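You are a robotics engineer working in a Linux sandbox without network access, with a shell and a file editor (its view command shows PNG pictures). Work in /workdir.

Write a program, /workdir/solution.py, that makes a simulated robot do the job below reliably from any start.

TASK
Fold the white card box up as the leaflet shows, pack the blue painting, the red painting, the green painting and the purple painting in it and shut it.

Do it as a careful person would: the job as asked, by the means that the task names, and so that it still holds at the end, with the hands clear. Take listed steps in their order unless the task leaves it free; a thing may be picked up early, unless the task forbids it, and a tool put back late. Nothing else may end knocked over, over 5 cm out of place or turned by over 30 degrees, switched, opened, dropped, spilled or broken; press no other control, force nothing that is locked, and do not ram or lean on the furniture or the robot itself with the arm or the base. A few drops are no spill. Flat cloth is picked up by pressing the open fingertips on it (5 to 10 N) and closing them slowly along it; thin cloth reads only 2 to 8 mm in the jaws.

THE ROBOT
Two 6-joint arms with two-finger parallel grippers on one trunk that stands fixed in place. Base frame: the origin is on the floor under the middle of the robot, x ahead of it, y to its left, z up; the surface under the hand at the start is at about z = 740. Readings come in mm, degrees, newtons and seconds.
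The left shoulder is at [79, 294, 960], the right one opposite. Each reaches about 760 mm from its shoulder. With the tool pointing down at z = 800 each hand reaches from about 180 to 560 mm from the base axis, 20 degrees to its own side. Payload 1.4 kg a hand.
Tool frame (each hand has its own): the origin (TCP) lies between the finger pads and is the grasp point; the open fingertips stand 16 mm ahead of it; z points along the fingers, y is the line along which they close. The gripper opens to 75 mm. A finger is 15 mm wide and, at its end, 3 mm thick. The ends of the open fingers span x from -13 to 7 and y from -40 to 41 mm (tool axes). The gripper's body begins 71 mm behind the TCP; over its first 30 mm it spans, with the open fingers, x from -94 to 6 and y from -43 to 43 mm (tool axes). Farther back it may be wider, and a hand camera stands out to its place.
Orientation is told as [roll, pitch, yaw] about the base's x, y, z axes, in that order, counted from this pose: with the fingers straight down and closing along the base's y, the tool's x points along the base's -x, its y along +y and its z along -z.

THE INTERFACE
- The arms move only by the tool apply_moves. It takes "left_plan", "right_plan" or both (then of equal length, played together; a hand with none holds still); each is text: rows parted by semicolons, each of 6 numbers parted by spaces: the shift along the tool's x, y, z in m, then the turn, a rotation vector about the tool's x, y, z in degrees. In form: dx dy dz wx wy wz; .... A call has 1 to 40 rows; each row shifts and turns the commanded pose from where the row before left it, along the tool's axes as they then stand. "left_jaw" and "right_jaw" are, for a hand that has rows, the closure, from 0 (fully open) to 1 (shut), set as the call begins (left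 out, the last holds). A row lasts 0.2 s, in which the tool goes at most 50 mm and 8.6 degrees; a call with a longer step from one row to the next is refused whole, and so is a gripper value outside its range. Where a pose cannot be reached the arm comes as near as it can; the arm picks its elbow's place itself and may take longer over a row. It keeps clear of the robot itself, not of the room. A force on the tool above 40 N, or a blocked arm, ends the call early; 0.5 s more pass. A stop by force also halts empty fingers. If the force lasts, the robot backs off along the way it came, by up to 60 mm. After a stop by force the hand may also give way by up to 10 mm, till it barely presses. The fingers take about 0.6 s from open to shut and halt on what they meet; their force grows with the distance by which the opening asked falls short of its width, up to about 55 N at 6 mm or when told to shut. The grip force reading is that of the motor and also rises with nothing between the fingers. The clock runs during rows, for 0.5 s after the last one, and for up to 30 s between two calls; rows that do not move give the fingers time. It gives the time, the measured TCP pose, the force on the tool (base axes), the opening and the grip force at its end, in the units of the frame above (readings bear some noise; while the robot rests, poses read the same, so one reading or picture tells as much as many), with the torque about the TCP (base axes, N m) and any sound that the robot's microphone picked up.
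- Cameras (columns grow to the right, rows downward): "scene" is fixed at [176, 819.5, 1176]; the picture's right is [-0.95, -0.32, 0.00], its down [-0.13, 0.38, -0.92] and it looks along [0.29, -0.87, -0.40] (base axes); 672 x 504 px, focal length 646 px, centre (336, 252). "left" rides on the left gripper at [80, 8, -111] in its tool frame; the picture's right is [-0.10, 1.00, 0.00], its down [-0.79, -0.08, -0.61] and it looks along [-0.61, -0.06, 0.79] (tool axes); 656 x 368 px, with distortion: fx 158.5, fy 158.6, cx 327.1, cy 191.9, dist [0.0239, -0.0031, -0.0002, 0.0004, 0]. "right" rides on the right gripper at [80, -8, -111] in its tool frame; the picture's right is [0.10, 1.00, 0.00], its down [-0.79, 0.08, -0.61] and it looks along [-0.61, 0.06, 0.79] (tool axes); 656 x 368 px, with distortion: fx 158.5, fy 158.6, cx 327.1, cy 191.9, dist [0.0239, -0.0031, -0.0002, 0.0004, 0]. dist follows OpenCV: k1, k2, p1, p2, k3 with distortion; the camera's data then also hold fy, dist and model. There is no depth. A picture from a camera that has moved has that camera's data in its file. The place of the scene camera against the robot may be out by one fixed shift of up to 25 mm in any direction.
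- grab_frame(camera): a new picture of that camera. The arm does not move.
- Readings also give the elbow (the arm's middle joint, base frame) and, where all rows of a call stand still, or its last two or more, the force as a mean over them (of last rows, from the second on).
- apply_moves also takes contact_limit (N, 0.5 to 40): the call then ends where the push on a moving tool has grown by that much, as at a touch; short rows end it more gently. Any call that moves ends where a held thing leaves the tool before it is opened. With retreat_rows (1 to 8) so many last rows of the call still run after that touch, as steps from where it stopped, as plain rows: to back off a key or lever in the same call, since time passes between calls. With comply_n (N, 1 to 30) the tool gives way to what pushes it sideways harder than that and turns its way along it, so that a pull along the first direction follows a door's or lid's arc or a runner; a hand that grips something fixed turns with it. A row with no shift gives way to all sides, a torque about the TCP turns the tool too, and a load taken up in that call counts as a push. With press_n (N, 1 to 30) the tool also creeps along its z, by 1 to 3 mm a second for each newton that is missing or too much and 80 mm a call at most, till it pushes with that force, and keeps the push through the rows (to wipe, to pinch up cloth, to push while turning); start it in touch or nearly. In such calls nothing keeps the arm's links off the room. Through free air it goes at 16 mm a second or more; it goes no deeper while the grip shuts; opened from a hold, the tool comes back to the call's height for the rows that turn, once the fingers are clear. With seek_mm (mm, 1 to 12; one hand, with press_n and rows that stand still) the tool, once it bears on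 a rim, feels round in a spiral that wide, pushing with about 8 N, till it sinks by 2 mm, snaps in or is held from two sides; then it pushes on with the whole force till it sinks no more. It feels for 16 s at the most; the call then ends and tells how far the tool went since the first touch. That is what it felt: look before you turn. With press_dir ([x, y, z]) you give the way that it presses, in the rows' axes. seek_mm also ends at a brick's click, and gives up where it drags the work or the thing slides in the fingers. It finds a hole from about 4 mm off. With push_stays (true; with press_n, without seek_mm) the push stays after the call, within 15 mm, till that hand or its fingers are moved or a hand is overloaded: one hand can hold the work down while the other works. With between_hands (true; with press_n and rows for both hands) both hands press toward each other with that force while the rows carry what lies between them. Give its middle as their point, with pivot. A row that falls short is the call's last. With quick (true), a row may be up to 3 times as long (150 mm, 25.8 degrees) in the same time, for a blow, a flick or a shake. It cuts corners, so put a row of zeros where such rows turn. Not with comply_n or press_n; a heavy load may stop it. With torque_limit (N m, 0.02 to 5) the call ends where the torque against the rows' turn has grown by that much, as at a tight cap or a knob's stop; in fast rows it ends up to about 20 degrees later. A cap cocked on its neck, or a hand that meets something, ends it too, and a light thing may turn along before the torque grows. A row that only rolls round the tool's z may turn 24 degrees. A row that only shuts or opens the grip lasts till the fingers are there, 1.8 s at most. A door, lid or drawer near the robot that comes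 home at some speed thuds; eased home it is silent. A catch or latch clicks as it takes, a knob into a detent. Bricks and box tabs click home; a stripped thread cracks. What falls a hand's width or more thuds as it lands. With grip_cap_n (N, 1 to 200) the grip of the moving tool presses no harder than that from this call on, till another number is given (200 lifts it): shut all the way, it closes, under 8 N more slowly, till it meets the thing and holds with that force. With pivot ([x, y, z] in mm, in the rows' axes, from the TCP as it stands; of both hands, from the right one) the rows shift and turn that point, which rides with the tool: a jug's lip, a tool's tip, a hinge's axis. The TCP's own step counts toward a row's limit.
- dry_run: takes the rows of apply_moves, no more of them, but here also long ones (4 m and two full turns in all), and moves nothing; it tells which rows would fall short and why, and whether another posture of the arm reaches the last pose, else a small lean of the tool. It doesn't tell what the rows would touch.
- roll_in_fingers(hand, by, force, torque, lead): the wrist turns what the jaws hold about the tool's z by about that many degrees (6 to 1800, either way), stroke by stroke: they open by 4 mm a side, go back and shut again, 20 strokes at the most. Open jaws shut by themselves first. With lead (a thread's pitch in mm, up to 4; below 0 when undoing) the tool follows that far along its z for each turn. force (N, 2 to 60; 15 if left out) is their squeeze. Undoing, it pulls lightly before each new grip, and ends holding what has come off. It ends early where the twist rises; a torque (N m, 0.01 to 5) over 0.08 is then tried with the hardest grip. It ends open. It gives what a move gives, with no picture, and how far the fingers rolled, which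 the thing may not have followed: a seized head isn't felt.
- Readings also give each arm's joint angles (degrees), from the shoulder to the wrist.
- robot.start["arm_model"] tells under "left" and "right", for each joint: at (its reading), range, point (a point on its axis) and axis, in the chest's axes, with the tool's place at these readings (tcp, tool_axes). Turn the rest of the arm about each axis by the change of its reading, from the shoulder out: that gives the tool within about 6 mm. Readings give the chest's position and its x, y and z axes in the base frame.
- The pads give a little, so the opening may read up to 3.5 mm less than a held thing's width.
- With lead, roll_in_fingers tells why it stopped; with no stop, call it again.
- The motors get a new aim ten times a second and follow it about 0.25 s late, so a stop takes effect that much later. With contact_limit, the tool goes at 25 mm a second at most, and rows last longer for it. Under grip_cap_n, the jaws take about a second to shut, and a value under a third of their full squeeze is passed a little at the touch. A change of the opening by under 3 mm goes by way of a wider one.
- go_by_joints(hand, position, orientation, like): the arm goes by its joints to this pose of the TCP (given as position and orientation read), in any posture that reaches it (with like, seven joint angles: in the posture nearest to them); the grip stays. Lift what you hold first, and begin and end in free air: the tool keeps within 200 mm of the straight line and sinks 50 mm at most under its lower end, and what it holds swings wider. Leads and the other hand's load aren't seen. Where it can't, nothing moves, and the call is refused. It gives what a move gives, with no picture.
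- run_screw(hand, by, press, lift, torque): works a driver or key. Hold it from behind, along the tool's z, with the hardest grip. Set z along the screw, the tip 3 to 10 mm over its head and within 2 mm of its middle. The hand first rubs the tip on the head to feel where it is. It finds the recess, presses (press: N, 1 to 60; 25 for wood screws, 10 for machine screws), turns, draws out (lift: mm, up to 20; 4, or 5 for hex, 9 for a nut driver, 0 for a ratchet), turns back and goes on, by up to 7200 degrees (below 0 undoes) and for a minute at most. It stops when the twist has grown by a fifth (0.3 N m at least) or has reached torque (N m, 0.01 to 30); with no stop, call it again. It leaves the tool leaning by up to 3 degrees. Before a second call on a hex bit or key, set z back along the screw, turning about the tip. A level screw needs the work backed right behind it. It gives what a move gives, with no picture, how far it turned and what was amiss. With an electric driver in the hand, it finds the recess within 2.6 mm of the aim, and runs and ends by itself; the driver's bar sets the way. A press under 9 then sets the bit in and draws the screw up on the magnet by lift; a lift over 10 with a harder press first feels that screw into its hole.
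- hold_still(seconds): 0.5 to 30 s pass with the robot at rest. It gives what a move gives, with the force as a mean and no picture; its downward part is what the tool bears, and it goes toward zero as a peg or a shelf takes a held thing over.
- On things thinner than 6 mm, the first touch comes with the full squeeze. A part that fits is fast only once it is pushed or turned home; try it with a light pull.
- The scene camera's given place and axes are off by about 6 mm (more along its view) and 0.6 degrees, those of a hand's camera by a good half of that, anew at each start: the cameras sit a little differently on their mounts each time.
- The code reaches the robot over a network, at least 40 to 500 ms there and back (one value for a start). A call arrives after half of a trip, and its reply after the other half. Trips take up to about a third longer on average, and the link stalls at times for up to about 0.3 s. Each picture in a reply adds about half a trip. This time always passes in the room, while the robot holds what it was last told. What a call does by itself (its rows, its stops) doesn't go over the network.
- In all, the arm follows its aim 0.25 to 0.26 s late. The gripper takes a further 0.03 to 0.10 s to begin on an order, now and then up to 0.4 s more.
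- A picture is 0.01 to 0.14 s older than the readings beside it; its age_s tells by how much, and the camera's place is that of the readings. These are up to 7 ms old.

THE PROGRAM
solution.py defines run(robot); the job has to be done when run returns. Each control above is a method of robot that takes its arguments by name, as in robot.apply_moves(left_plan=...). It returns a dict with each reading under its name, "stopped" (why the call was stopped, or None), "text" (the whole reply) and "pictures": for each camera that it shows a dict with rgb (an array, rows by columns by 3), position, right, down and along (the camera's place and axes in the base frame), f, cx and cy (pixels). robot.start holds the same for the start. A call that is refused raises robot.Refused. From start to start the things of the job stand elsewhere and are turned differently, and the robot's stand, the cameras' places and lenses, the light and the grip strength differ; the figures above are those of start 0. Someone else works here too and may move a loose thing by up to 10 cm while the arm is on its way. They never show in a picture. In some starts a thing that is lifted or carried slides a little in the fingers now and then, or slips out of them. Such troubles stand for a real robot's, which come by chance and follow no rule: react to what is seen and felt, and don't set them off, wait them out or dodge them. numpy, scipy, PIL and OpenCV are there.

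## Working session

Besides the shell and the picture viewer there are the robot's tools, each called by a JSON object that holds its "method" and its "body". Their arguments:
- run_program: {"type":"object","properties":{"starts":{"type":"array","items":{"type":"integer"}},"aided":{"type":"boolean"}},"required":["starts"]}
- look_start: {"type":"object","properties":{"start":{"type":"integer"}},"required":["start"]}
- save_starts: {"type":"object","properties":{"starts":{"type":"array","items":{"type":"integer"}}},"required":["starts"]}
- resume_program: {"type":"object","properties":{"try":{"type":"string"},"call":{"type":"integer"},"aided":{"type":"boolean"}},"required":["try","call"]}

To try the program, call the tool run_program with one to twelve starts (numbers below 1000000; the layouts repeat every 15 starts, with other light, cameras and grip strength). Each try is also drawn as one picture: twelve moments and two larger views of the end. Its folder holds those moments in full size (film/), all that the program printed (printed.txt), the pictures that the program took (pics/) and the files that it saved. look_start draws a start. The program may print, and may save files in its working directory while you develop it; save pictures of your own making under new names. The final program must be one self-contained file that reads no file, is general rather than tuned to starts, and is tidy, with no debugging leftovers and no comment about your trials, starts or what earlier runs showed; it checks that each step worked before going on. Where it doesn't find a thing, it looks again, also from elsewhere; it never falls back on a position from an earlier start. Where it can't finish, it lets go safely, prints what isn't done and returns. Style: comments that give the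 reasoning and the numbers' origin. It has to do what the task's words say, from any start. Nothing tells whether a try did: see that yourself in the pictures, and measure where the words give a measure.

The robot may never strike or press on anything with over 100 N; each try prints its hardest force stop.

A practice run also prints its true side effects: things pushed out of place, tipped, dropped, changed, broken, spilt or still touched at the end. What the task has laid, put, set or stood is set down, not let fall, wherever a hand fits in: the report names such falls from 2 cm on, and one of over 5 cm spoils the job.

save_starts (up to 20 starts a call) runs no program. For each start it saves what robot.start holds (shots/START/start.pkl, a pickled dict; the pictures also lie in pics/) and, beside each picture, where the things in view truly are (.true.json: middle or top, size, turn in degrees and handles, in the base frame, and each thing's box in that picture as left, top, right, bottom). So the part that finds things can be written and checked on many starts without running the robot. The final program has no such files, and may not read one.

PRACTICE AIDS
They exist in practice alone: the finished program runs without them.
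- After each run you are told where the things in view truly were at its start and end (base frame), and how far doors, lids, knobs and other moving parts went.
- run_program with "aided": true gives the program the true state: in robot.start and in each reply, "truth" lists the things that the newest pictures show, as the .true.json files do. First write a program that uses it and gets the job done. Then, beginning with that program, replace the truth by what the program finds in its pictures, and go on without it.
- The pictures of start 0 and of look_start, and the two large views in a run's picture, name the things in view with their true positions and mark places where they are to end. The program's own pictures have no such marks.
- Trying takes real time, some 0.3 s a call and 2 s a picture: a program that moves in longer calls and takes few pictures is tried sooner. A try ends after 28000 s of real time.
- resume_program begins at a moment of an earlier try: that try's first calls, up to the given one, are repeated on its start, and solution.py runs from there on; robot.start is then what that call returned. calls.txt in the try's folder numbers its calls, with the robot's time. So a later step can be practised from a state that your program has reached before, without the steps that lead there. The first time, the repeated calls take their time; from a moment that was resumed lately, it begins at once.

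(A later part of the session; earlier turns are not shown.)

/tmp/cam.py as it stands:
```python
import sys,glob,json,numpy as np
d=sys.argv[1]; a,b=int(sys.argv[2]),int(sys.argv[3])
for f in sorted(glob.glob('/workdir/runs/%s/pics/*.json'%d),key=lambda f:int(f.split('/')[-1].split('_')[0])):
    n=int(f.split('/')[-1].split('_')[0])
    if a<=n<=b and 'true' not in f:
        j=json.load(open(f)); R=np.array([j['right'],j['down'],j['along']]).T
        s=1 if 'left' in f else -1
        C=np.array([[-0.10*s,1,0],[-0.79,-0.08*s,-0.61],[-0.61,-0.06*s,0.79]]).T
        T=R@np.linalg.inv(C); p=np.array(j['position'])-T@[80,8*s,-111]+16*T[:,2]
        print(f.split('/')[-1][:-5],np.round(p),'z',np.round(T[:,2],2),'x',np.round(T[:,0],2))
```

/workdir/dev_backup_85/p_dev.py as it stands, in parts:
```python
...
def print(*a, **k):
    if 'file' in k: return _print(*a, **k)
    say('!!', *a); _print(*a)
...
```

```bash
cd /workdir; for k in 83 86 87 88; do echo == $k; python3 /tmp/cam.py 086_start$k 0 800 | awk '{print}' | python3 -c "
import sys,re
for l in sys.stdin:
    n,rest=l.split(' ',1)
    p=[float(x) for x in re.findall(r'-?\d+\.?\d*',rest)[:3]]
    if abs(p[1])>120 and p[2]<812 and p[2]>785: print(n,p,end='; ')
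"; echo; done
```

```text
== 83
011_left [458.0, 181.0, 802.0]; 035_right [396.0, 130.0, 804.0]; 058_left [617.0, 292.0, 804.0]; 074_left [528.0, 370.0, 801.0]; 077_right [470.0, -245.0, 798.0]; 090_right [350.0, -354.0, 799.0]; 093_right [423.0, -131.0, 799.0]; 103_right [454.0, -352.0, 798.0]; 106_left [448.0, 147.0, 799.0]; 116_left [412.0, 133.0, 795.0]; 210_left [410.0, 144.0, 799.0]; 262_left [402.0, 205.0, 808.0]; 278_left [405.0, 203.0, 802.0]; 310_right [397.0, -215.0, 801.0]; 323_right [397.0, -212.0, 811.0]; 326_right [383.0, -196.0, 801.0]; 349_left [357.0, 157.0, 809.0]; 352_left [373.0, 165.0, 810.0]; 367_left [371.0, 169.0, 808.0]; 382_right [396.0, -205.0, 794.0]; 507_left [508.0, 122.0, 800.0]; 563_right [347.0, -197.0, 810.0]; 614_right [441.0, -195.0, 807.0]; 643_left [526.0, 372.0, 800.0]; 663_right [348.0, -353.0, 804.0]; 681_right [363.0, -429.0, 804.0]; 698_left [415.0, 404.0, 796.0]; 713_right [454.0, -350.0, 805.0]; 
== 86
011_left [443.0, 160.0, 798.0]; 035_right [367.0, 124.0, 802.0]; 055_left [666.0, 252.0, 801.0]; 068_left [345.0, 346.0, 797.0]; 071_right [564.0, -182.0, 800.0]; 083_right [346.0, -345.0, 799.0]; 086_right [382.0, -153.0, 799.0]; 096_right [449.0, -346.0, 796.0]; 099_left [426.0, 182.0, 796.0]; 122_left [424.0, 169.0, 806.0]; 176_left [426.0, 191.0, 802.0]; 241_left [394.0, 210.0, 800.0]; 254_left [393.0, 211.0, 810.0]; 274_right [397.0, -209.0, 807.0]; 290_right [363.0, -174.0, 805.0]; 313_left [347.0, 164.0, 810.0]; 316_left [364.0, 174.0, 810.0]; 330_left [362.0, 176.0, 810.0]; 345_right [391.0, -201.0, 796.0]; 454_right [501.0, -122.0, 802.0]; 518_right [519.0, -146.0, 807.0]; 521_right [331.0, -175.0, 811.0]; 535_right [337.0, -194.0, 808.0]; 566_right [431.0, -196.0, 809.0]; 587_right [522.0, -176.0, 809.0]; 596_left [482.0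, 421.0, 799.0]; 612_left [510.0, 458.0, 801.0]; 627_right [453.0, -344.0, 801.0]; 642_left [341.0, 351.0, 796.0]; 659_right [343.0, -342.0, 800.0]; 
== 87
030_right [437.0, -135.0, 801.0]; 057_right [521.0, -255.0, 802.0]; 073_right [359.0, -347.0, 799.0]; 076_right [402.0, -251.0, 800.0]; 087_right [464.0, -348.0, 799.0]; 090_left [569.0, 169.0, 798.0]; 105_left [358.0, 346.0, 802.0]; 108_left [382.0, 150.0, 797.0]; 123_left [460.0, 347.0, 796.0]; 126_right [412.0, -151.0, 807.0]; 148_right [416.0, -160.0, 796.0]; 166_right [413.0, -162.0, 792.0]; 170_right [416.0, -175.0, 800.0]; 250_right [413.0, -131.0, 811.0]; 261_left [408.0, 206.0, 806.0]; 278_left [376.0, 171.0, 806.0]; 307_right [412.0, -206.0, 806.0]; 323_right [411.0, -202.0, 806.0]; 345_left [364.0, 156.0, 810.0]; 349_left [382.0, 164.0, 809.0]; 363_left [380.0, 168.0, 809.0]; 378_right [407.0, -199.0, 796.0]; 499_left [511.0, 123.0, 801.0]; 553_right [358.0, -192.0, 811.0]; 584_right [450.0, -189.0, 811.0]; 613_left [462.0, 347.0, 803.0]; 633_right [464.0, -347.0, 808.0]; 659_right [544.0, -347.0, 809.0]; 675_left [348.0, 348.0, 799.0]; 694_right [357.0, -347.0, 804.0]; 
== 88
052_right [399.0, -276.0, 797.0]; 066_right [342.0, -346.0, 800.0]; 069_right [593.0, -272.0, 799.0]; 089_right [506.0, -243.0, 800.0]; 100_right [446.0, -348.0, 798.0]; 103_left [636.0, 204.0, 802.0]; 116_left [347.0, 346.0, 794.0]; 118_left [418.0, 195.0, 796.0]; 128_left [456.0, 345.0, 792.0]; 153_right [371.0, -130.0, 795.0]; 171_right [371.0, -129.0, 792.0]; 175_right [371.0, -137.0, 797.0]; 254_left [405.0, 208.0, 805.0]; 271_left [398.0, 202.0, 802.0]; 284_left [399.0, 203.0, 811.0]; 306_right [502.0, -129.0, 809.0]; 309_right [396.0, -211.0, 808.0]; 325_right [396.0, -212.0, 804.0]; 351_left [360.0, 156.0, 807.0]; 354_left [374.0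, 166.0, 808.0]; 369_left [372.0, 167.0, 806.0]; 384_right [388.0, -206.0, 795.0]; 546_right [521.0, -157.0, 804.0]; 549_right [334.0, -181.0, 809.0]; 564_right [340.0, -202.0, 807.0]; 596_right [433.0, -199.0, 809.0]; 616_right [526.0, -181.0, 811.0]; 625_left [460.0, 344.0, 800.0]; 641_right [342.0, -345.0, 798.0]; 657_left [351.0, 345.0, 798.0]; 675_right [448.0, -346.0, 800.0]; 
```

```bash
cd /workdir; cat > /tmp/m.py <<'E'
import sys,glob,cv2,numpy as np
rows=[]
for spec in sys.argv[1:]:
    d,ns=spec.split(':'); ims=[]
    for n in ns.split(','):
        fs=glob.glob('/workdir/runs/%s/pics/%03d_*.png'%(d,int(n)))
        if not fs: continue
        f=fs[0]; im=cv2.imread(f)
        im=im[20:320,130:530] if 'scene' not in f else cv2.resize(im,(400,300))
        im=im.copy(); cv2.putText(im,d[-2:]+' '+f.split('/')[-1][:-4],(5,18),0,0.6,(0,255,255),2); ims.append(im)
    ims=ims[:4]; ims+=[ims[0]*0]*(4-len(ims)); rows.append(np.hstack(ims))
cv2.imwrite('/tmp/a.png',np.vstack(rows))
E
python3 /tmp/cam.py 086_start83 663 684 | cut -c1-40; python3 /tmp/cam.py 086_start86 596 613| cut -c1-40; python3 /tmp/cam.py 086_start87 633 660| cut -c1-40; python3 /tmp/cam.py 086_start88 69 90| cut -c1-40; for k in 81; do python3 /tmp/cam.py 086_start$k 0 800 | cut -c1-32 | tr -s ' ' | tr '\n' ';' | cut -c1-100; done
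```

```text
663_right [ 348. -353.  804.] z [ 0.37 -
676_left [297. 378. 933.] z [-0.01 -0.01
677_right [ 328. -351.  856.] z [ 0.38 -
678_left [297. 378. 933.] z [-0.01 -0.01
679_right [ 328. -351.  856.] z [ 0.38 -
681_right [ 363. -429.  804.] z [ 0.29 -
596_left [482. 421. 799.] z [ 0.22  0.04
606_left [463. 425. 826.] z [ 0.23  0.06
607_right [ 289. -380.  933.] z [ 0.02  
608_left [464. 425. 826.] z [ 0.23  0.06
609_right [ 289. -380.  934.] z [ 0.02  
612_left [510. 458. 801.] z [ 0.24 -0.06
633_right [ 464. -347.  808.] z [ 0.41  
645_left [302. 382. 932.] z [ 0.05  0.  
646_right [ 438. -347.  821.] z [ 0.4   
647_left [302. 382. 932.] z [ 0.05  0.  
648_right [ 438. -347.  821.] z [ 0.4   
649_left [302. 382. 932.] z [ 0.05  0.  
650_right [ 438. -347.  821.] z [ 0.4   
652_left [363. 266. 888.] z [ 0.04 -0.01
653_right [ 368. -266.  891.] z [ 0.06  
656_left [553. 247. 895.] z [ 0.32 -0.01
657_right [ 560. -246.  900.] z [ 0.33  
659_right [ 544. -347.  809.] z [ 0.42  
069_right [ 593. -272.  799.] z [ 0.2  -
083_left [294. 385. 929.] z [ 0.03  0.02
085_right [ 571. -261.  824.] z [ 0.26 -
086_left [294. 385. 929.] z [ 0.03  0.02
087_right [ 571. -261.  824.] z [ 0.26 -
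089_right [ 506. -243.  800.] z [-0.03  
000_left [266. 60. 992.] z [ 0.;000_scene [ 316. -708. 1074.] z ;000_right [ 295. -152. 1006.] z ;00
```

```bash
cd /workdir; python3 /tmp/m.py 086_start83:663,677,681 086_start86:596,606,612 086_start87:633,646,659 086_start88:69,85,89 086_start82:718,721,724
```

```text
(no output)
```

View /tmp/a.png

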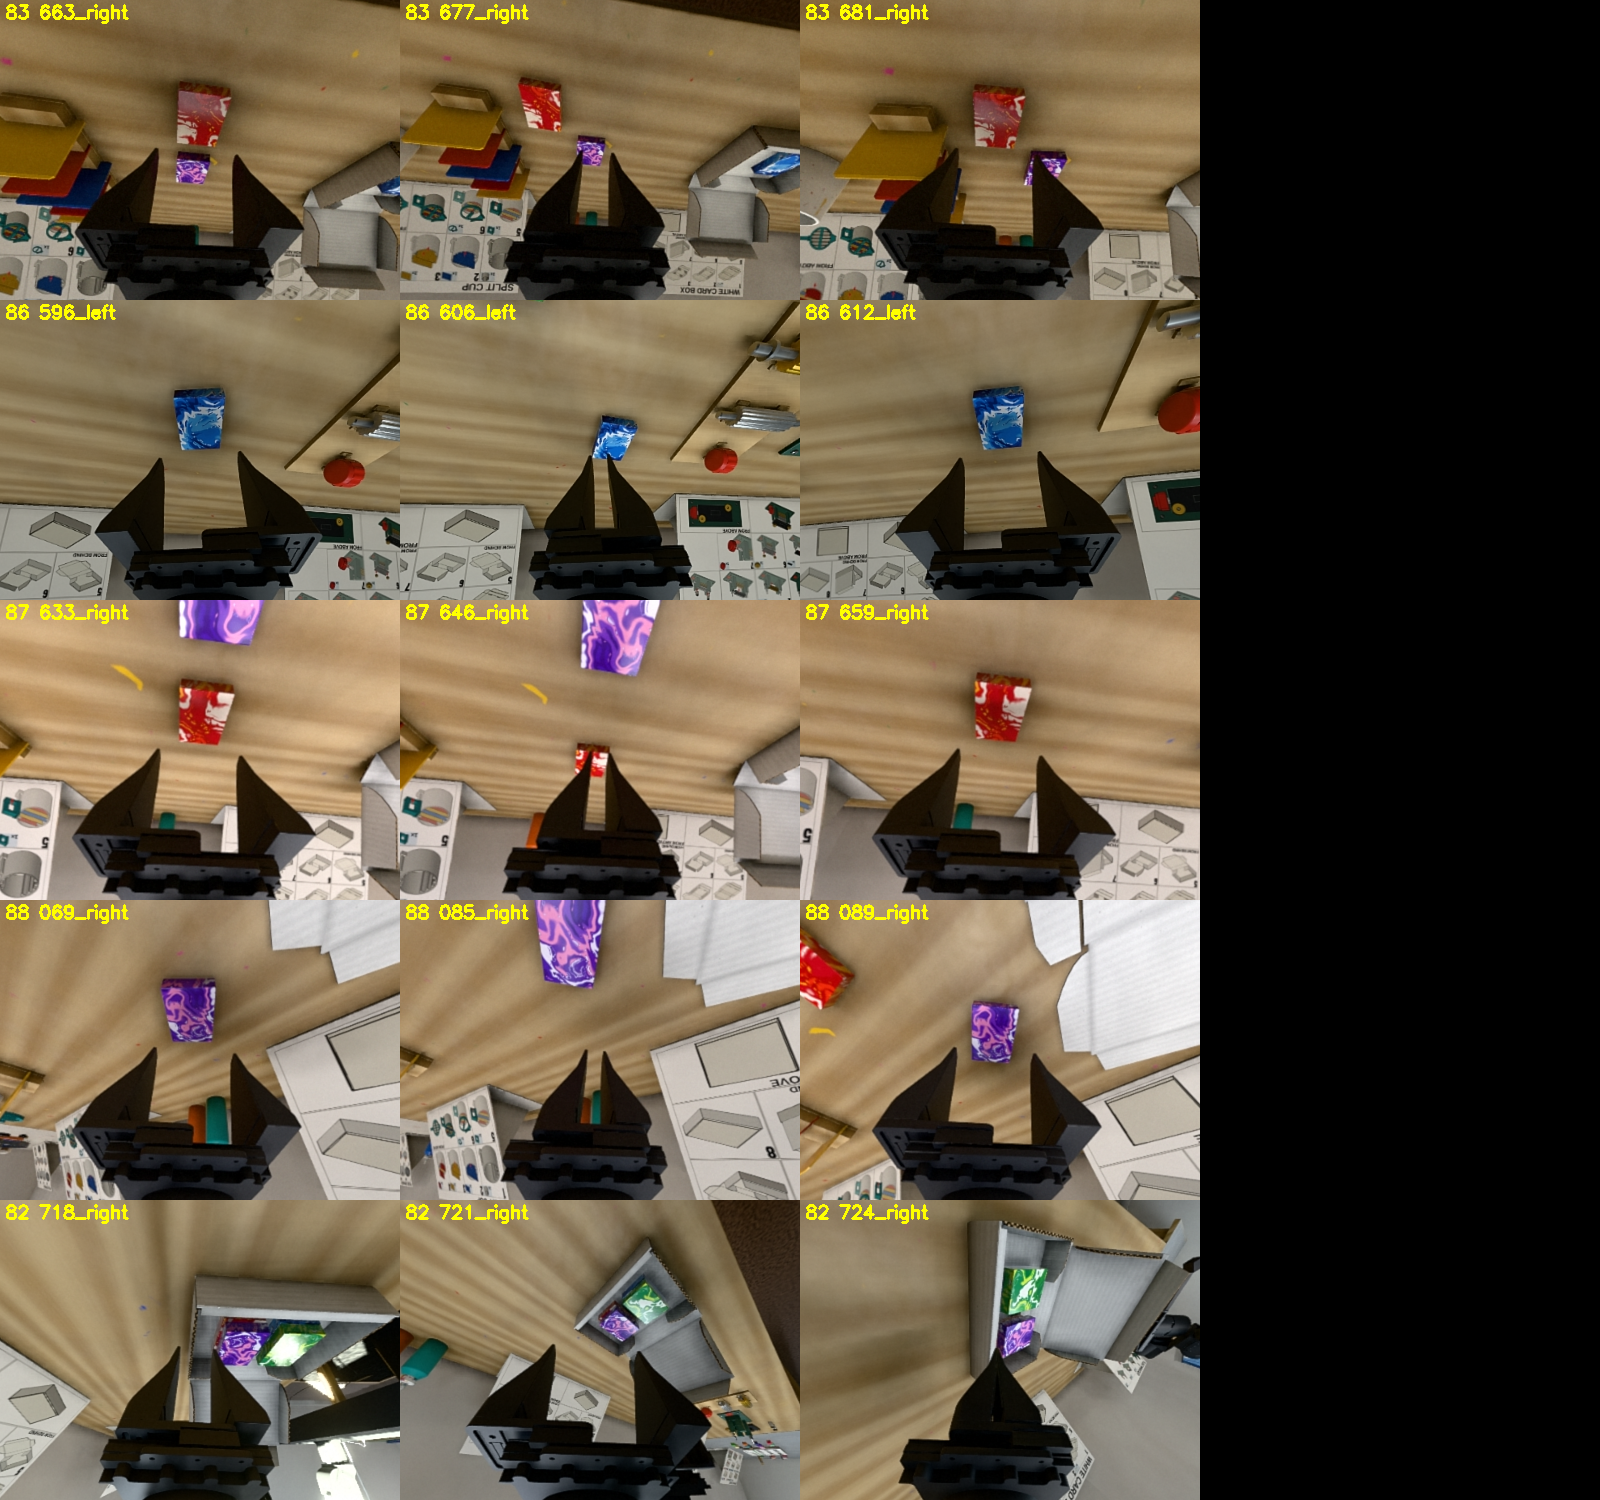

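```bash
cd /workdir/dev; cat p_core.py; cat p_paint.py
```

```text
"""Folds a white card box up as its leaflet shows, packs four paintings in it and shuts it.

The blank is modelled as hinged panels. Its place and the angles of its creases are fitted to the edges in the hand cameras'
pictures before and after every piece of work, and each step of the job is repeated until the pictures show it done. While it
is still flat, the blank is also the target against which both arms are calibrated. The arms are soft, so a force is asked for
by commanding the hand as far beyond its place as the joints' stiffness needs for it.

Lengths are in mm, angles in degrees and forces in newtons. Poses are 4 x 4 matrices in the base frame. A hand's pose is that
of the point between its fingertips, and a hand's `gap` is its opening.
"""
import collections
import contextlib
import functools
import itertools

import cv2
import numpy as np
from scipy.optimize import least_squares
from scipy.spatial import ConvexHull
from scipy.spatial.distance import cdist
from scipy.spatial.transform import Rotation


class Trouble(Exception):
    """A piece of work did not come off."""


class Slip(Trouble):
    """The controller stopped a move because a panel that touched both fingers has left one of them."""


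class Moved(Exception):
    """A thing is not where it was when the work on it was planned."""


# ------------------------------------------------------------------------------------------------------------------ geometry

X, Y, Z = np.eye(3)
# The bench's height as the task gives it. Whatever it is off by goes into the arms' calibration.
TABLE = 740.0


def rot(axis, deg):
    axis = np.asarray(axis, float)
    return cv2.Rodrigues(axis / np.linalg.norm(axis) * np.radians(deg))[0]


def rotvec(R):
    return np.degrees(Rotation.from_matrix(R).as_rotvec())


def tf(R=None, p=None):
    """The pose with these axes and this origin."""
    T = np.eye(4)
    if R is not None:
        T[:3, :3] = R
    if p is not None:
        T[:3, 3] = p
    return T


def inv(T):
    return tf(T[:3, :3].T, -T[:3, :3].T @ T[:3, 3])


def ap(T, P):
    """Applies a pose to a point or to an array of points."""
    return np.asarray(P, float) @ T[:3, :3].T + T[:3, 3]


def about(axis, deg, point):
    """The turn about an axis through a point."""
    R, point = rot(axis, deg), np.asarray(point, float)
    return tf(R, point - R @ point)


def shifted(T, d):
    return tf(T[:3, :3], T[:3, 3] + np.asarray(d, float))


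def nudge(T, x):
    """The pose turned about its own origin by the rotation vector x[:3] and shifted by x[3:6]."""
    return tf(cv2.Rodrigues(np.radians(x[:3]))[0] @ T[:3, :3], T[:3, 3] + x[3:6])


def slid(T, step):
    """The pose moved over the bench by (x, y, yaw)."""
    return tf(rot(Z, step[2]) @ T[:3, :3], T[:3, 3] + [step[0], step[1], 0])


def blend(A, B, t):
    """The pose a share t of the way from A to B."""
    w = Rotation.from_matrix(A[:3, :3].T @ B[:3, :3]).as_rotvec()
    return tf(A[:3, :3] @ cv2.Rodrigues(w * t)[0], A[:3, 3] * (1 - t) + B[:3, 3] * t)


def wrap(deg):
    return (deg + 180.0) % 360.0 - 180.0


def heading(v):
    return np.degrees(np.arctan2(v[1], v[0]))


def yaw_of(T):
    return heading(T[:3, 0])


def flat_pose(x, y, yaw):
    return tf(rot(Z, yaw), [x, y, TABLE])


def gone(A, B, reach):
    """How far a thing of this reach has gone over the bench from one pose to the other, at its worst end."""
    return np.linalg.norm(A[:2, 3] - B[:2, 3]) + reach * np.radians(abs(wrap(yaw_of(A) - yaw_of(B))))


# ---------------------------------------------------------------------------------------------------------------- kinematics

HANDS = ('left', 'right')
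SIGN = {'left': -1.0, 'right': 1.0}
# The tool's axes with the fingers straight down, and with all wrist joints in their middle.
DOWN = np.diag([-1.0, 1.0, -1.0])
HOME = np.array([[0.0, 0, 1], [0, 1, 0], [-1, 0, 0]])
# The ranges of the six joints that move and the lengths of the links, from the robot's arm_model.
LIMITS = np.array([[-148, 173], [-88, 118], [2, 175], [-88, 88], [2, 178], [-118, 118.0]])
UPPER, FORE, WRIST = 264.0, np.array([245.0, 60.0]), 74.0
# The fingertips stand this far ahead of the TCP.
TIP = 15.5
WRIST_TO_TIP = np.array([44.0, 0.0, 166.3 + TIP])


def other(hand):
    return HANDS[1 - HANDS.index(hand)]


def arm_base(hand):
    return np.array([60.0, -300.0 * SIGN[hand], 960.0])


def link_frames(hand, q):
    """The frames of the upper arm, the forearm, the two wrist links and the fingertips, for six joint angles."""
    s = SIGN[hand]
    R1 = rot(Z, s * q[0])
    R2 = R1 @ rot(Y, q[1])
    R3 = R2 @ rot(Y, q[2] - 90)
    R4 = R3 @ rot(Y, q[3])
    R5 = R4 @ rot(Z, -s * (q[4] - 90))
    R = R5 @ rot(X, s * q[5]) @ HOME
    shoulder = arm_base(hand) + R1 @ [20, 0, 0]
    elbow = shoulder + R2 @ [0, 0, UPPER]
    fourth = elbow + R3 @ [FORE[0], 0, FORE[1]]
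    wrist = fourth + R4 @ [WRIST, 0, 0]
    return np.array([tf(R2, shoulder), tf(R3, elbow), tf(R4, fourth), tf(R5, wrist), tf(R, wrist + R @ WRIST_TO_TIP)])


def forward(hand, q):
    """The fingertips' pose, and each joint's point and axis."""
    s, F = SIGN[hand], link_frames(hand, q)
    across = F[0, :3, 1]
    points = np.array([arm_base(hand), *F[[0, 1, 2, 3, 3], :3, 3]])
    return F[4], points, np.array([s * Z, across, across, across, -s * F[2, :3, 2], s * F[3, :3, 0]])


def inverse(hand, T):
    """The joint angles (elbow up) for a pose, and the least room left to a joint's end or to 15 degrees from a straight arm."""
    s = SIGN[hand]
    w = T[:3, 3] - T[:3, :3] @ WRIST_TO_TIP - arm_base(hand)
    yaw = heading(w)
    M = rot(Z, -yaw) @ T[:3, :3] @ HOME.T
    side = np.degrees(np.arcsin(np.clip(M[1, 0], -1, 1)))
    pitch = np.degrees(np.arctan2(-M[2, 0], M[0, 0]))
    if pitch < -90:
        pitch += 360
    roll = np.degrees(np.arctan2(-M[1, 2], M[1, 1]))
    r = np.hypot(w[0], w[1]) - 20 - WRIST * np.cos(np.radians(pitch))
    h = w[2] + WRIST * np.sin(np.radians(pitch))
    d, fore = np.hypot(r, h), np.hypot(*FORE)
    bend = np.arccos(np.clip((d * d - UPPER ** 2 - fore ** 2) / (2 * UPPER * fore), -1, 1))
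    lean = np.degrees(np.arctan2(r, h) - np.arctan2(fore * np.sin(bend), UPPER + fore * np.cos(bend)))
    elbow = np.degrees(bend) + heading(FORE)
    q = np.array([s * yaw, lean, elbow, pitch - lean - elbow + 90, 90 - s * side, s * roll])
    return q, min(joint_room(q), np.degrees(bend) - 15 - max(0, d - UPPER - fore))


def joint_room(q):
    return min((q - LIMITS[:, 0]).min(), (LIMITS[:, 1] - q).min())


def read_pose(reply, hand):
    R = Rotation.from_euler('xyz', reply[hand + '_orientation'], degrees=True).as_matrix() @ DOWN
    return tf(R, reply[hand + '_position'] + TIP * R[:, 2])


def tool(p, yaw=0.0, pitch=0.0, roll=0.0):
    """A hand's pose at p. With pitch the fingers point ahead, away from the camera's side; with roll they point to the left."""
    return tf(rot(Z, yaw) @ rot(Y, -pitch) @ rot(X, roll) @ DOWN, p)


def hand_parts(gap):
    """Points on each finger, on the gripper's body and on its camera, after the task's figures and the hands' pictures.

    A finger is a wedge: straight on the camera's side, sloping back at 45 degrees on the other, and thicker toward its root.
    """
    fingers = [[(x, side * (gap / 2 + outside * (3 + 0.3 * d)), -d)
                for d in (0, 8, 16, 24, 32, 40, 45, 50, 55, 70) for outside in (0, 1)
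                for x in np.linspace(max(-95, -6 - d - 2.3 * max(0, d - 40)), 6, 2 + d // 7)] for side in (-1, 1)]
    body = [(x, y, z) for x in range(-94, 7, 20) for y in (-50, 0, 50) for z in (-62, -87, -117, -150, -200)]
    camera = [(x, y, z) for x in (70, 105) for y in (-20, 20) for z in (-100, -135)]
    return [np.array(part, float) for part in (*fingers, body, camera)]


# A painting's size, measured from pictures, and the band of hue (degrees) in which each one's marbling lies.
PAINTING = np.array([70.0, 50.0, 16.0])
CORNERS = np.array(list(itertools.product((-0.5, 0.5), (-0.5, 0.5), (0, 1)))) * PAINTING
HUES = {'blue': (195, 245), 'red': (-14, 14), 'green': (68, 165), 'purple': (255, 335)}
# How far to the sides the paintings are looked for. Farther out stand the workshop's own things, some of them as brightly coloured.
REACH_ASIDE = 470


def find_painting(view, colour, foot=TABLE, middle=(480, 0), half=(250, REACH_ASIDE)):
    """How well a painting that lies at the height `foot`, within `half` of `middle`, is seen (0 to 1), and its pose.

    Its marbling is of its hue and of white, never as brown as the bench, so its outline is laid over as much of those as it
    can cover. More of its hue just round it tells of some larger thing, and counts against it. So does deep shade, but only a
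    little, as that may be the floor beyond the bench's edge.
    """
    hue, saturation, value = cv2.split(cv2.cvtColor(cv2.GaussianBlur(view.rgb, (0, 0), 0.7), cv2.COLOR_RGB2HSV))
    (low, high), free = HUES[colour], view.black == 0
    own = ((hue - low) % 360 < high - low) & (saturation > 0.22) & (value > 0.2 * view.level) & free
    # Glare on the varnish and shade on the sides leave only a tinge of the hue.
    tinged = ((hue - low + 10) % 360 < high - low + 14) & (saturation > 0.12) & (value > 0.12 * view.level) & free
    brown = (np.abs(hue - 36) < 16) & (saturation > 0.26) & (saturation < 0.65)
    worth = np.where(own, 0.75, np.where(brown, -1.25, -0.15) * free)
    own, tinged, brown, worth, shade = np.float32([own, tinged, brown, worth, (value < 0.3 * view.level) & free])
    # Candidates are where its hue is dense in a plan view. What is seen at a glancing angle is too coarse to tell.
    P = level_grid(middle, half, 4, foot + PAINTING[2])
    dense = cv2.blur(view.sample(own, view.project(P), 0), (13, 13))
    dense[np.linalg.norm(P - view.pose[:3, 3], axis=2) > 2.6 * (view.pose[2, 3] - foot)] = 0

    def covered(place, image=worth, scale=1.0):
        """The image's sum over the outline of a painting at this place."""
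        hull = cv2.convexHull(view.project(ap(place, CORNERS * scale)).astype(np.float32))[:, 0]
        corner, size = np.floor(hull.min(0)).astype(int), np.ceil(np.ptp(hull, axis=0)).astype(int) + 2
        mask = np.zeros(size[::-1], np.uint8)
        cv2.fillConvexPoly(mask, np.round((hull - corner) * 16).astype(np.int32), 255, cv2.LINE_AA, 4)
        return (cv2.warpAffine(image, np.c_[np.eye(2), -corner], tuple(size), flags=cv2.INTER_NEAREST) * (mask / 255)).sum()

    def fitted(place):
        def score(x):
            return covered(slid(place, x))
        rough = max((climb(score, np.array([0.0, 0, yaw]), (8, 4), 2) for yaw in (0, 60, 120)), key=score)
        return slid(place, climb(score, rough, (2, 1), 2))
    best = (0.0, None)
    for _ in range(3):
        if dense.max() < 0.2:
            break
        peak = P.reshape(-1, 3)[dense.argmax()] - PAINTING[2] * Z
        dense[np.linalg.norm(P - peak, axis=2) < 70] = 0
        place = fitted(tf(None, peak))
        area = max(150, covered(place, np.ones_like(own)))
        spill, dark = ((covered(place, image, 1.7) - covered(place, image, 1.1)) / area for image in (own, shade))
        quality = covered(place, (own + tinged) / 2 - brown) / area - 2 * spill - min(0.4 * dark, 0.1)
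        if quality > best[0] and (np.abs(place[:2, 3] - middle) < half).all() and abs(place[1, 3]) < REACH_ASIDE:
            best = (quality, place)
    return best
```

```bash
cd /workdir/dev; cat p_arm.py; cat p_cal.py
```

```text
# ------------------------------------------------------------------------------------------------------------------ the arms

# How the soft joints behave, identified from commands, readings and the hand cameras' poses as seen against the blank.
STIFFNESS = np.array([80, 80, 80, 10, 10, 10]) * np.pi / 180  # N m for each degree that a joint lags its command
DEAD_BAND = np.array([0.28, 0.68, 0.55, 0.38, 0.4, 0.38])  # degrees by which friction stops a joint short
BACKLASH = np.array([0.125, 0.03, 0.02, 0.03, 0.04, 0.03])  # degrees by which a link trails its motor
SAG = np.array([0, 0.04, 0.1, 0.4, 0.5, 0.5])  # degrees for each N m by which a link bends away from its reading
PLAY = np.array([0, 0, 0, 0.06, 0.06, 0.06])  # degrees of play, taken up by the least load
MASSES = np.array([0, 1.5, 1.0, 0.45, 0.4, 0.8])  # kg, of the link beyond each joint

# Balls (link, x, y, z, radius) that cover an arm with the margin that its controller keeps, as dry_run tells it.
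BALLS = np.array([(0, 0, 0, 264, 50), (0, 0, 0, 204, 52), (1, 16, 0, 60, 80), (1, 120, 0, 60, 28), (1, 175, 0, 60, 30),
                  (1, 229, 0, 62, 45), (1, 252, 0, 62, 45), (2, 22, 0, 0, 42), (2, 84, 0, 46, 25), (2, 55, 0, 71, 30),
                  (3, -10, 0, 5, 29), (3, 5, 0, 72, 30), (4, -45, 0, -164, 30), (4, -45, 0, -110, 40), (4, 82, 0, -128, 26),
                  (4, 43, 0, -140, 12), (4, -45, 0, -60, 25)]
                 + [(4, x, side * y, z, r) for side in (1, -1)
                    for x, y, z, r in ((3, 55, -76, 10), (-45, 52, -80, 13), (-85, 53, -76, 12), (-15, 36, -20, 15))], float)
# The heights at which hands may cross the bench, from just over the tray's walls to over the raised lid.
HEIGHTS = TABLE + np.array([75, 110, 150, 190, 220])
# Where a hand is out of the other one's way and still looks toward the box.
PARK = {hand: tool([290, -380 * SIGN[hand], 920], 30 * SIGN[hand]) for hand in HANDS}
OPEN = 75


def jacobian(hand, q):
    T, points, axes = forward(hand, q)
    return np.vstack([np.cross(axes, T[:3, 3] - points).T * np.pi / 180, axes.T])


def weight_torque(hand, q):
    """The torque (N m) of the arm's own weight about each joint."""
    T, P, A = forward(hand, q)
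    centres = np.array([P[0], (P[1] + P[2]) / 2, (P[2] + P[3]) / 2, (P[3] + P[4]) / 2, P[4], ap(T, [-35, 0, -105])])
    lever = np.cumsum((MASSES[:, None] * centres)[::-1], 0)[::-1] - np.cumsum(MASSES[::-1])[::-1, None] * P
    return -9.81e-3 * (A[:, 0] * lever[:, 1] - A[:, 1] * lever[:, 0])


def balls(hand, q):
    F = link_frames(hand, q)[BALLS[:, 0].astype(int)]
    return np.einsum('kij,kj->ki', F[:, :3, :3], BALLS[:, 1:4]) + F[:, :3, 3]


def apart(joints):
    """The least room between the two arms at these joint angles."""
    return (cdist(*(balls(hand, joints[hand]) for hand in HANDS)) - BALLS[:, 4] - BALLS[:, 4:]).min()


def trunk_room(hand, q):
    """The room between an arm and the robot's stand, which the controller guards out to x = 160, |y| = 430 and z = 875."""
    P = balls(hand, q)
    beyond = np.c_[P[:, 0], np.abs(P[:, 1]), P[:, 2]] - [160, 430, 875]
    return (np.linalg.norm(np.maximum(beyond, 0), axis=1) + np.minimum(beyond.max(1), 0) - BALLS[:, 4]).min()


def hand_room(T, gap, panels):
    """How far the hand at T stays from these panels, each given as the move into its frame and its bounds there."""
    P, least = ap(T, np.vstack(hand_parts(gap))), 50.0
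    for into, low, high in panels:
        Q = ap(into, P)
        least = min(least, np.linalg.norm(Q - np.clip(Q, low, high), axis=1).min())
    return least


def waypoint(w):
    """A pose, or a pose with a force or with a force and a moment, as (pose, push)."""
    return (w[0], np.r_[w[1], 0, 0, 0][:6]) if isinstance(w, tuple) else (w, np.zeros(6))


def row(A, B):
    """The shift and the turn of the TCP, in its own axes, that take the fingertips from A to B."""
    D = inv(A @ tf(None, -TIP * Z)) @ B @ tf(None, -TIP * Z)
    return D[:3, 3], rotvec(D[:3, :3])


class Arm:
    """What is known of one arm: its calibration, what it was told and where it has got to.

    `errors` holds six joint offsets and the turn and shift of the arm's base. `told` is the commanded pose, `q` the joints'
    readings, `aim` the readings that were meant and `push` the force and moment (N mm) that the fingertips were to exert.
    `way` and `slack` tell which way each command and each joint last went (-1 to 1), which friction and backlash depend on.
    """

    def __init__(self, hand, start):
        self.hand, self.errors, self.told = hand, np.zeros(12), read_pose(start, hand)
        view = View(start['pictures'][hand])
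        self.mount, self.tint = inv(self.told) @ view.pose, view.tint
        self.band, self.bias, self.trim = DEAD_BAND.copy(), np.zeros(6), np.zeros(6)
        self.way, self.slack, self.push = np.zeros(6), np.zeros(6), np.zeros(6)
        self.q = inverse(hand, self.told)[0]
        self.read(start)
        self.aim, self.sure = self.q.copy(), True

    def read(self, reply):
        q = inverse(self.hand, read_pose(reply, self.hand))[0]
        self.slack = np.clip(self.slack + (q - self.q) / 0.25, -1, 1)
        self.q = q
        self.force = np.array(reply[self.hand + '_wrist_force'], float)
        self.torque = np.array(reply[self.hand + '_torque'], float)
        self.width = reply[self.hand + '_gripper_width']

    def halt(self, moved):
        """After a stop the controller may aim at the measured pose. For a hand that stood, the force tells whether it does."""
        lag = inverse(self.hand, self.told)[0] - self.q
        felt = self.effort(self.q, -np.r_[self.force, 1000 * self.torque]) / STIFFNESS
        if moved or np.linalg.norm((lag - felt) * STIFFNESS) > np.linalg.norm(felt * STIFFNESS) + 1:
            self.told = forward(self.hand, self.q + felt * (np.linalg.norm(self.force) > 6))[0]
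            self.aim, self.push, self.trim = self.q.copy(), np.zeros(6), np.zeros(6)
        self.sure = False

    def effort(self, q, push):
        """The joint torques (N m) that make the fingertips exert a push."""
        J = jacobian(self.hand, q)
        return J[:3].T @ push[:3] * (0.18 / np.pi) + J[3:].T @ push[3:] / 1000

    def give(self, q, slack, effort):
        """How far the links lie from the joints' readings."""
        torque = weight_torque(self.hand, q) - effort
        return SAG * torque + PLAY * np.tanh(torque / 0.1) - BACKLASH * slack

    def stand(self, errors):
        base = tf(None, arm_base(self.hand))
        return nudge(base, errors[6:]) @ inv(base)

    def model(self, links, errors):
        return self.stand(errors) @ forward(self.hand, links + errors[:6])[0]

    @property
    def links(self):
        """The links' angles. The load on them shows in how far the joints lag beyond their friction."""
        lag = inverse(self.hand, self.told)[0] - self.q - self.bias
        return self.q + self.give(self.q, self.slack, STIFFNESS * (lag - np.clip(lag, -self.band, self.band)))

    @property
    def pose(self):
        """Where the fingertips truly are."""
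        return self.model(self.links, self.errors)

    @property
    def goal(self):
        """Where they were meant to be."""
        return self.model(self.aim + self.give(self.aim, self.way, self.effort(self.aim, self.push)), self.errors)

    def joints(self, G, push=np.zeros(6)):
        """The joint readings at which the fingertips truly are at G, and the room left to the joints' ends."""
        q, room = inverse(self.hand, inv(self.stand(self.errors)) @ G)
        q = q - self.errors[:6]
        q = q - self.give(q, self.way, self.effort(q, push))
        return q, min(room, joint_room(q))

    def room(self, G):
        """Degrees to spare at G; 3 mm from the robot's stand count as one."""
        q, room = self.joints(G)
        return min(room, trunk_room(self.hand, q) / 3 - 3)

    def bearable(self, q, push, stuck=False):
        """The push, cut down (sideways first) to what the controller lets pass, if need be with the arm `stuck` where it is.

        It calls an arm blocked once the command lies 28 degrees of a joint or 80 mm beyond it; under load it allows 50 mm and
        4 mm a newton, up to 150 mm. Some 20 mm of that are kept in hand.
        """
        pushes = push * np.clip(np.linspace(0, 2, 81)[:, None] - [1, 1, 0, 1, 1, 1], 0, 1)
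        turn = self.effort(q, pushes.T).T / STIFFNESS + stuck * (q - self.q)
        lag = np.linalg.norm(turn @ jacobian(self.hand, q)[:3].T, axis=1)
        allowed = np.clip(30 + 4 * np.linalg.norm(pushes[:, :3], axis=1), 62, 128) + 8 * stuck
        return pushes[np.flatnonzero((lag < allowed) & (np.abs(turn).max(1) < 25)).max(initial=0)]

    def hardest(self, G):
        """The greatest upright force that can be asked for at G."""
        return self.bearable(self.joints(G)[0], np.r_[40 * Z, 0, 0, 0])[2]

    def order(self, q, push):
        """The pose to command so that the joints come to rest at q while the fingertips exert `push`."""
        free = q + self.effort(q, push) / STIFFNESS
        self.way = np.clip(self.way + (free - self.aim - self.effort(self.aim, self.push) / STIFFNESS) / 0.12, -1, 1)
        self.aim, self.push = q, push
        q = np.clip(free + self.band * self.way + self.bias + self.trim, LIMITS[:, 0] + 1.5, LIMITS[:, 1] - 1.5)
        q[2] = max(q[2], 24.0)  # The arm is straight at 14 degrees, where the controller might flip the elbow.
        return forward(self.hand, q)[0]

    def learn(self):
        """After a long free move, what is left of the error tunes the friction and weight terms."""
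        error = np.clip(self.aim - self.q + self.trim, -0.6, 0.6)
        self.band = np.clip(self.band + 0.12 * error * self.way, 0.6 * DEAD_BAND, 1.6 * DEAD_BAND)
        self.bias = np.clip(self.bias + 0.2 * error, -0.8, 0.8)


class Rig:
    """Both arms, moved in true poses of the point between their fingertips."""

    def __init__(self, robot):
        self.robot, self.heard = robot, ''
        self.arms = {hand: Arm(hand, robot.start) for hand in HANDS}

    def __getitem__(self, hand):
        return self.arms[hand]

    def play(self, plans, jaws=None, **options):
        """Runs lists of (joint angles, push), split up where a row would pass 50 mm or 8.6 degrees, in calls of 40 rows."""
        count = max(len(plan) for plan in plans.values())
        plans = {h: plan + plan[-1:] * (count - len(plan)) for h, plan in plans.items()}
        orders = {h: [self[h].told] + [self[h].order(*aim) for aim in plan] for h, plan in plans.items()}
        steps = []
        for i in range(count):
            rows = [row(*poses[i:i + 2]) for poses in orders.values()]
            n = int(np.ceil(max(max(np.linalg.norm(d) / 48, np.linalg.norm(w) / 8.3, 1e-6) for d, w in rows)))
            steps += [{h: blend(*poses[i:i + 2], (k + 1) / n) for h, poses in orders.items()} for k in range(n)]
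        for part in (steps[first:first + 40] for first in range(0, len(steps), 40)):
            call = dict(options)
            for hand in plans:
                poses = [self[hand].told] + [step[hand] for step in part]
                rows = ('%.6f %.6f %.6f %.4f %.4f %.4f' % (*d / 1000, *w) for d, w in map(row, poses, poses[1:]))
                call[hand + '_plan'] = ';'.join(rows)
                if jaws and hand in jaws:
                    call[hand + '_jaw'] = float(np.clip(1 - jaws[hand] / OPEN, 0, 1))
            reply = self.robot.apply_moves(**call)
            self.heard += reply['text']
            for hand, arm in self.arms.items():
                arm.told = part[-1].get(hand, arm.told)
                arm.read(reply)
            if reply['stopped'] or 'out of reach' in reply['text']:
                for hand, arm in self.arms.items():
                    arm.halt(hand in plans)
                raise (Slip if 'left the tool' in reply['text'] else Trouble)(reply['stopped'] or 'a place is out of reach')

    def joints_at(self, hand, G, push=np.zeros(6)):
        """The joint angles for G. A few degrees short will do, as the orders are cut to the joints' ranges."""
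        q, room = self[hand].joints(G, push)
        if room < -4:
            raise Trouble('a place is out of the %s arm\'s reach' % hand)
        return q

    def move(self, paths, jaws=None, mm=10.0, deg=5.0, rest=0, **options):
        """Straight lines through each hand's waypoints, by at most `mm`, `deg` and 2.5 N a row; then `rest` rows of standing."""
        paths = {h: [waypoint(w) for w in (path if isinstance(path, list) else [path])] for h, path in paths.items()}
        plans, here = {h: [] for h in paths}, {h: (self[h].goal, self[h].push) for h in paths}

        def rows(A, a, B, b):
            turn = np.linalg.norm(rotvec(A[:3, :3].T @ B[:3, :3]))
            return int(np.ceil(max(np.linalg.norm(B[:3, 3] - A[:3, 3]) / mm, turn / deg, np.linalg.norm(b[:3] - a[:3]) / 2.5, 1e-6)))
        for i in range(max(len(path) for path in paths.values())):
            there = {h: path[min(i, len(path) - 1)] for h, path in paths.items()}
            n = max(rows(*here[h], *there[h]) for h in paths)
            for h, t in itertools.product(paths, np.arange(1, n + 1) / n):
                push = here[h][1] * (1 - t) + there[h][1] * t
                q = self.joints_at(h, blend(here[h][0], there[h][0], t), push)
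                plans[h].append((q, self[h].bearable(q, push)))
            here = there
        self.play({h: plan + plan[-1:] * rest for h, plan in plans.items()}, jaws, **options)

    def press(self, paths, jaws=None, **options):
        """A move that folds card. A panel that leaves a finger makes the controller stop, so the move is then taken up again."""
        ends = {h: path[-1] if isinstance(path, list) else path for h, path in paths.items()}
        for way in (paths, ends, ends):
            with contextlib.suppress(Slip):
                self.move(way, jaws, **options)
                break

    def grip(self, hand, G, force, width):
        """Shuts the fingers at G on a thing of this width, waiting on if they were slow to start."""
        for rest in (4, 2):
            self.move({hand: G}, {hand: 0}, rest=rest, grip_cap_n=force)
            if self[hand].width < width + 2:
                break

    def reachable(self, hand, G, beside=None, room=5):
        """G, drawn toward the arm and leant outward until the joints have room, and so has the other arm if it is at `beside`."""
        out = (G[:3, 3] - arm_base(hand)) * [1, 1, 0]
        out /= np.linalg.norm(out)
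        for k in range(30):
            T = shifted(about(np.cross(out, Z), min(2.0 * k, 40), G[:3, 3]) @ G, -3.0 * k * out)
            q, spare = self[hand].joints(T)
            if spare >= room and (beside is None or apart({hand: q, other(hand): self[other(hand)].joints(beside)[0]}) > 20):
                return T
        return G

    def lifted(self, hand, T, height):
        return T if T[2, 3] >= height else self.reachable(hand, shifted(T, Z * (height - T[2, 3])), room=0)

    def crossing(self, at, goals, over, count):
        """The joint angles at which the hands cross from `at` to the goals, no lower than `over`."""
        ends = [{h: self[h].joints(self.lifted(h, T, over))[0] for h, T in poses.items()} for poses in (at, {**at, **goals})]
        return [{h: ends[0][h] * (1 - t) + ends[1][h] * t for h in at} for t in np.linspace(0, 1, count)]

    def travel(self, goals, jaws=None, panels=()):
        """Flies the hands over the standing panels: together, in turn, or with one parked first, whichever keeps them apart."""
        def merit(stages):
            # The ends of a flight are given, so it is the room on the way that counts.
            at, least = {h: self[h].goal for h in HANDS}, 30
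            for stage in stages:
                way = self.crossing(at, stage, HEIGHTS[0], 13)
                least = min(least, *(apart(q) + 25 * abs(k / 6 - 1) ** 3 for k, q in enumerate(way)))
                at.update(stage)
            return least - len(stages)

        def clears(stage, over):
            way = self.crossing({h: self[h].goal for h in stage}, stage, over, 11)
            return all(hand_room(self[h].model(q[h], self[h].errors), OPEN, panels) > 18 for q in way for h in stage)
        final = {**{h: self[h].goal for h in HANDS}, **goals}
        ways = [[goals]] + [[{h: goals[h]} for h in order if h in goals] for order in (HANDS, HANDS[::-1])]
        ways += [[{a: PARK[a]}, {b: final[b]}, {a: final[a]}] for a, b in (HANDS, HANDS[::-1])]
        for stage in max(ways, key=merit):
            over = next((over for over in HEIGHTS if clears(stage, over)), HEIGHTS[-1])
            self.fly(stage, {h: gap for h, gap in (jaws or {}).items() if h in stage}, over)

    def fly(self, goals, jaws=None, over=None):
        """Through free air by the joints, easing in at the end; with `over`, by way of that height above both ends."""
        stops = {}
        for hand, G in goals.items():
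            arm = self[hand]
            above = [arm.joints(self.lifted(hand, T, over))[0] for T in (arm.goal, G)] if over else []
            stops[hand], arm.trim = [arm.aim, *above, self.joints_at(hand, G)], np.zeros(6)
        plans, legs = {hand: [] for hand in goals}, 3 if over else 1
        for i in range(legs):
            # These degrees a row keep the tool within about what one row allows.
            n = int(np.ceil(max(np.max(np.abs(q[i + 1] - q[i]) / [4, 4, 5, 7, 7, 8]) for q in stops.values()))) + 1
            shares = 1 - (1 - np.arange(1, n + 1) / n) ** (1.4 if i == legs - 1 else 1)
            for hand, q in stops.items():
                plans[hand] += [(q[i] + (q[i + 1] - q[i]) * t, np.zeros(6)) for t in shares]
        self.play(plans, jaws)
        for hand in goals:
            self.resync(self[hand])
            self[hand].learn()

    def resync(self, arm):
        """After a stop the commanded pose is only roughly known. Telling it outright, in free air, makes the rows exact again."""
        if arm.sure:
            return
        turn = Rotation.from_matrix(arm.told[:3, :3] @ DOWN).as_euler('xyz', degrees=True)
        with contextlib.suppress(self.robot.Refused):
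            arm.read(self.robot.go_by_joints(hand=arm.hand, position=ap(arm.told, -TIP * Z).tolist(), orientation=turn.tolist()))
            arm.sure = True

    def settle(self, hand, within):
        """Works off the error that friction has left, in free air. A joint that has overshot must first cross its dead band."""
        arm = self[hand]
        for _ in range(4):
            if np.linalg.norm(arm.pose[:3, 3] - arm.goal[:3, 3]) <= within:
                break
            error = arm.aim - arm.q
            wrong = np.abs(error) * np.linalg.norm(jacobian(hand, arm.q)[:3], axis=0) > 0.45 * within
            change = np.where(wrong & (error * arm.way < 0), -0.25 * arm.band * np.sign(error), 0.8 * error * wrong)
            arm.trim, arm.way = np.clip(arm.trim + change, -1.5, 1.5), np.where(wrong, np.sign(error), arm.way)
            self.play({hand: [(arm.aim, arm.push)]})

    def look(self, hand):
        picture, arm = self.robot.grab_frame(camera=hand)['pictures'][hand], self[hand]
        return View(picture, arm.tint, arm.pose @ arm.mount, [(each.pose, each.width) for each in self.arms.values()])


# --------------------------------------------------------------------------------------------------------------- calibration

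# Postures over the blank (ahead, aside, height, turn, pitch, roll) that turn each wrist joint both ways, so that the joints'
# offsets can be told apart. The first is high, to see the whole blank while the arm's errors are still unknown.
SURVEY = [(-20, 0, 140, 0, 0, 0), (10, -70, 70, -70, 0, 0), (-40, -90, 60, -20, -5, 25), (-50, 0, 60, 0, -15, 0),
          (-10, 90, 60, 30, 0, -25), (10, 40, 70, 75, 5, 0), (50, 0, 80, 0, 22, 0)]


def sight_blank(view, B):
    """The camera's pose in the frame of the flat blank near B, and how many edge samples bear it out (none: it isn't seen)."""
    fit = Fit([view], B, {}, {}, box=(0, 0), camera=(3, 10), reaches=(16, 12, 8, 5, 3, 2, 2))
    return inv(B) @ fit.cameras[0], fit.found * (fit.share > 0.7 and fit.found > 50)


def find_blank(view):
    """As sight_blank, for a blank that may lie anywhere within the arms' reach."""
    B = match_blank(view, (450, 0), 260, np.arange(0, 360, 6), 8.0)
    return sight_blank(view, match_blank(view, B[:2, 3], 16, yaw_of(B) + np.arange(-6, 6.1, 1.5), 4.0))


def level_pose(T, within):
    """The pose on the bench of a frame in which the thing at T has the pose `within`."""
    R = rot(Z, yaw_of(T @ inv(within)))
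    return tf(R, [*(T[:3, 3] - R @ within[:3, 3])[:2], TABLE])


def solve_arms(rig, B, sightings):
    """Sets both arms' errors from the cameras' poses as seen against the blank; returns its place and each sighting's miss.

    The errors are held to the size that the task names (some degrees in the wrist, some millimetres at the base), and a
    sighting is good to about 0.6 mm and 0.15 degrees.
    """
    spread = np.tile([1.0, 1.0, 1.0, 3, 3, 3, 0.4, 0.4, 0.4, 8, 8, 4], 2)

    def misses(x):
        out, errors = [x[:24] / spread, x[24:] / 100], dict(zip(HANDS, x[:24].reshape(2, 12)))
        for hand, links, C in sightings:
            T, S = rig[hand].model(links, errors[hand]), slid(B, x[24:]) @ C @ inv(rig[hand].mount)
            out += [(T[:3, 3] - S[:3, 3]) / 0.6, rotvec(T[:3, :3] @ S[:3, :3].T) / 0.15]
        return np.concatenate(out)
    x = least_squares(misses, np.r_[rig['left'].errors, rig['right'].errors, 0, 0, 0], max_nfev=6).x
    fit = least_squares(misses, x, loss='soft_l1', f_scale=2.0, max_nfev=6)
    rig['left'].errors, rig['right'].errors = fit.x[:24].reshape(2, 12)
    return slid(B, fit.x[24:]), np.abs(fit.fun[27:]).reshape(-1, 6).max(1)


def place_camera(arm, view, marks):
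    """Shifts the camera on its hand to where the rays through the fingertips' pixels meet the fingertips."""
    across = [np.eye(3) - np.outer(r, r) / (r @ r) for r in view.rays(np.median(marks, 0)) @ arm.mount[:3, :3].T]
    arm.mount[:3, 3] = np.linalg.solve(sum(across), sum(A @ mark for A, mark in zip(across, TIP_MARKS)))


def survey(rig, B):
    """Each hand looks at the flat blank from several postures, and the first one once more at the end; returns its place.

    The arms are measured against the blank, so Moved is raised if it has not stayed where it was.
    """
    sightings = []
    for hand, postures in (('left', SURVEY), ('right', SURVEY), ('left', SURVEY[:1])):
        arm, s, marks, middle = rig[hand], SIGN[hand], [], ap(B, [0, 10, 0])
        facing = tf(rot(Z, heading(middle - arm_base(hand))), middle)
        rig.fly({other(hand): PARK[other(hand)]}, {other(hand): OPEN})
        for ahead, aside, height, turn, pitch, roll in postures:
            G = facing @ tool([ahead, s * aside, height], s * turn, pitch, s * roll)
            rig.fly({hand: rig.reachable(hand, G, PARK[other(hand)])}, {hand: OPEN})
            view, taken = rig.look(hand), sum(h == hand for h, _, _ in sightings)
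            marks.append(fingertips(view, arm.mount))
            C, support = sight_blank(view, B) if taken else (None, 0)
            if not support:
                C, support = find_blank(view)
            if support:
                # Until it has had three sightings, an arm's own errors may shift what it sees by some centimetres.
                if gone(level_pose(view.pose, C), B, 0) > (18 if taken > 2 else 50):
                    raise Moved
                sightings.append((hand, arm.links, C))
                B, misses = solve_arms(rig, B, sightings)
        if postures is SURVEY:
            marks = [mark for mark in marks if mark is not None]
            if len(marks) < 2 or sum(h == hand for h, _, _ in sightings) < 5:
                raise Trouble('the %s camera does not see the blank well' % hand)
            place_camera(arm, view, marks)
    # One stray sighting is borne, unless it is the last, which ties the two arms together.
    if np.sort(misses)[-2] > 6 or misses[-1] > 6:
        raise Moved
    return B
```

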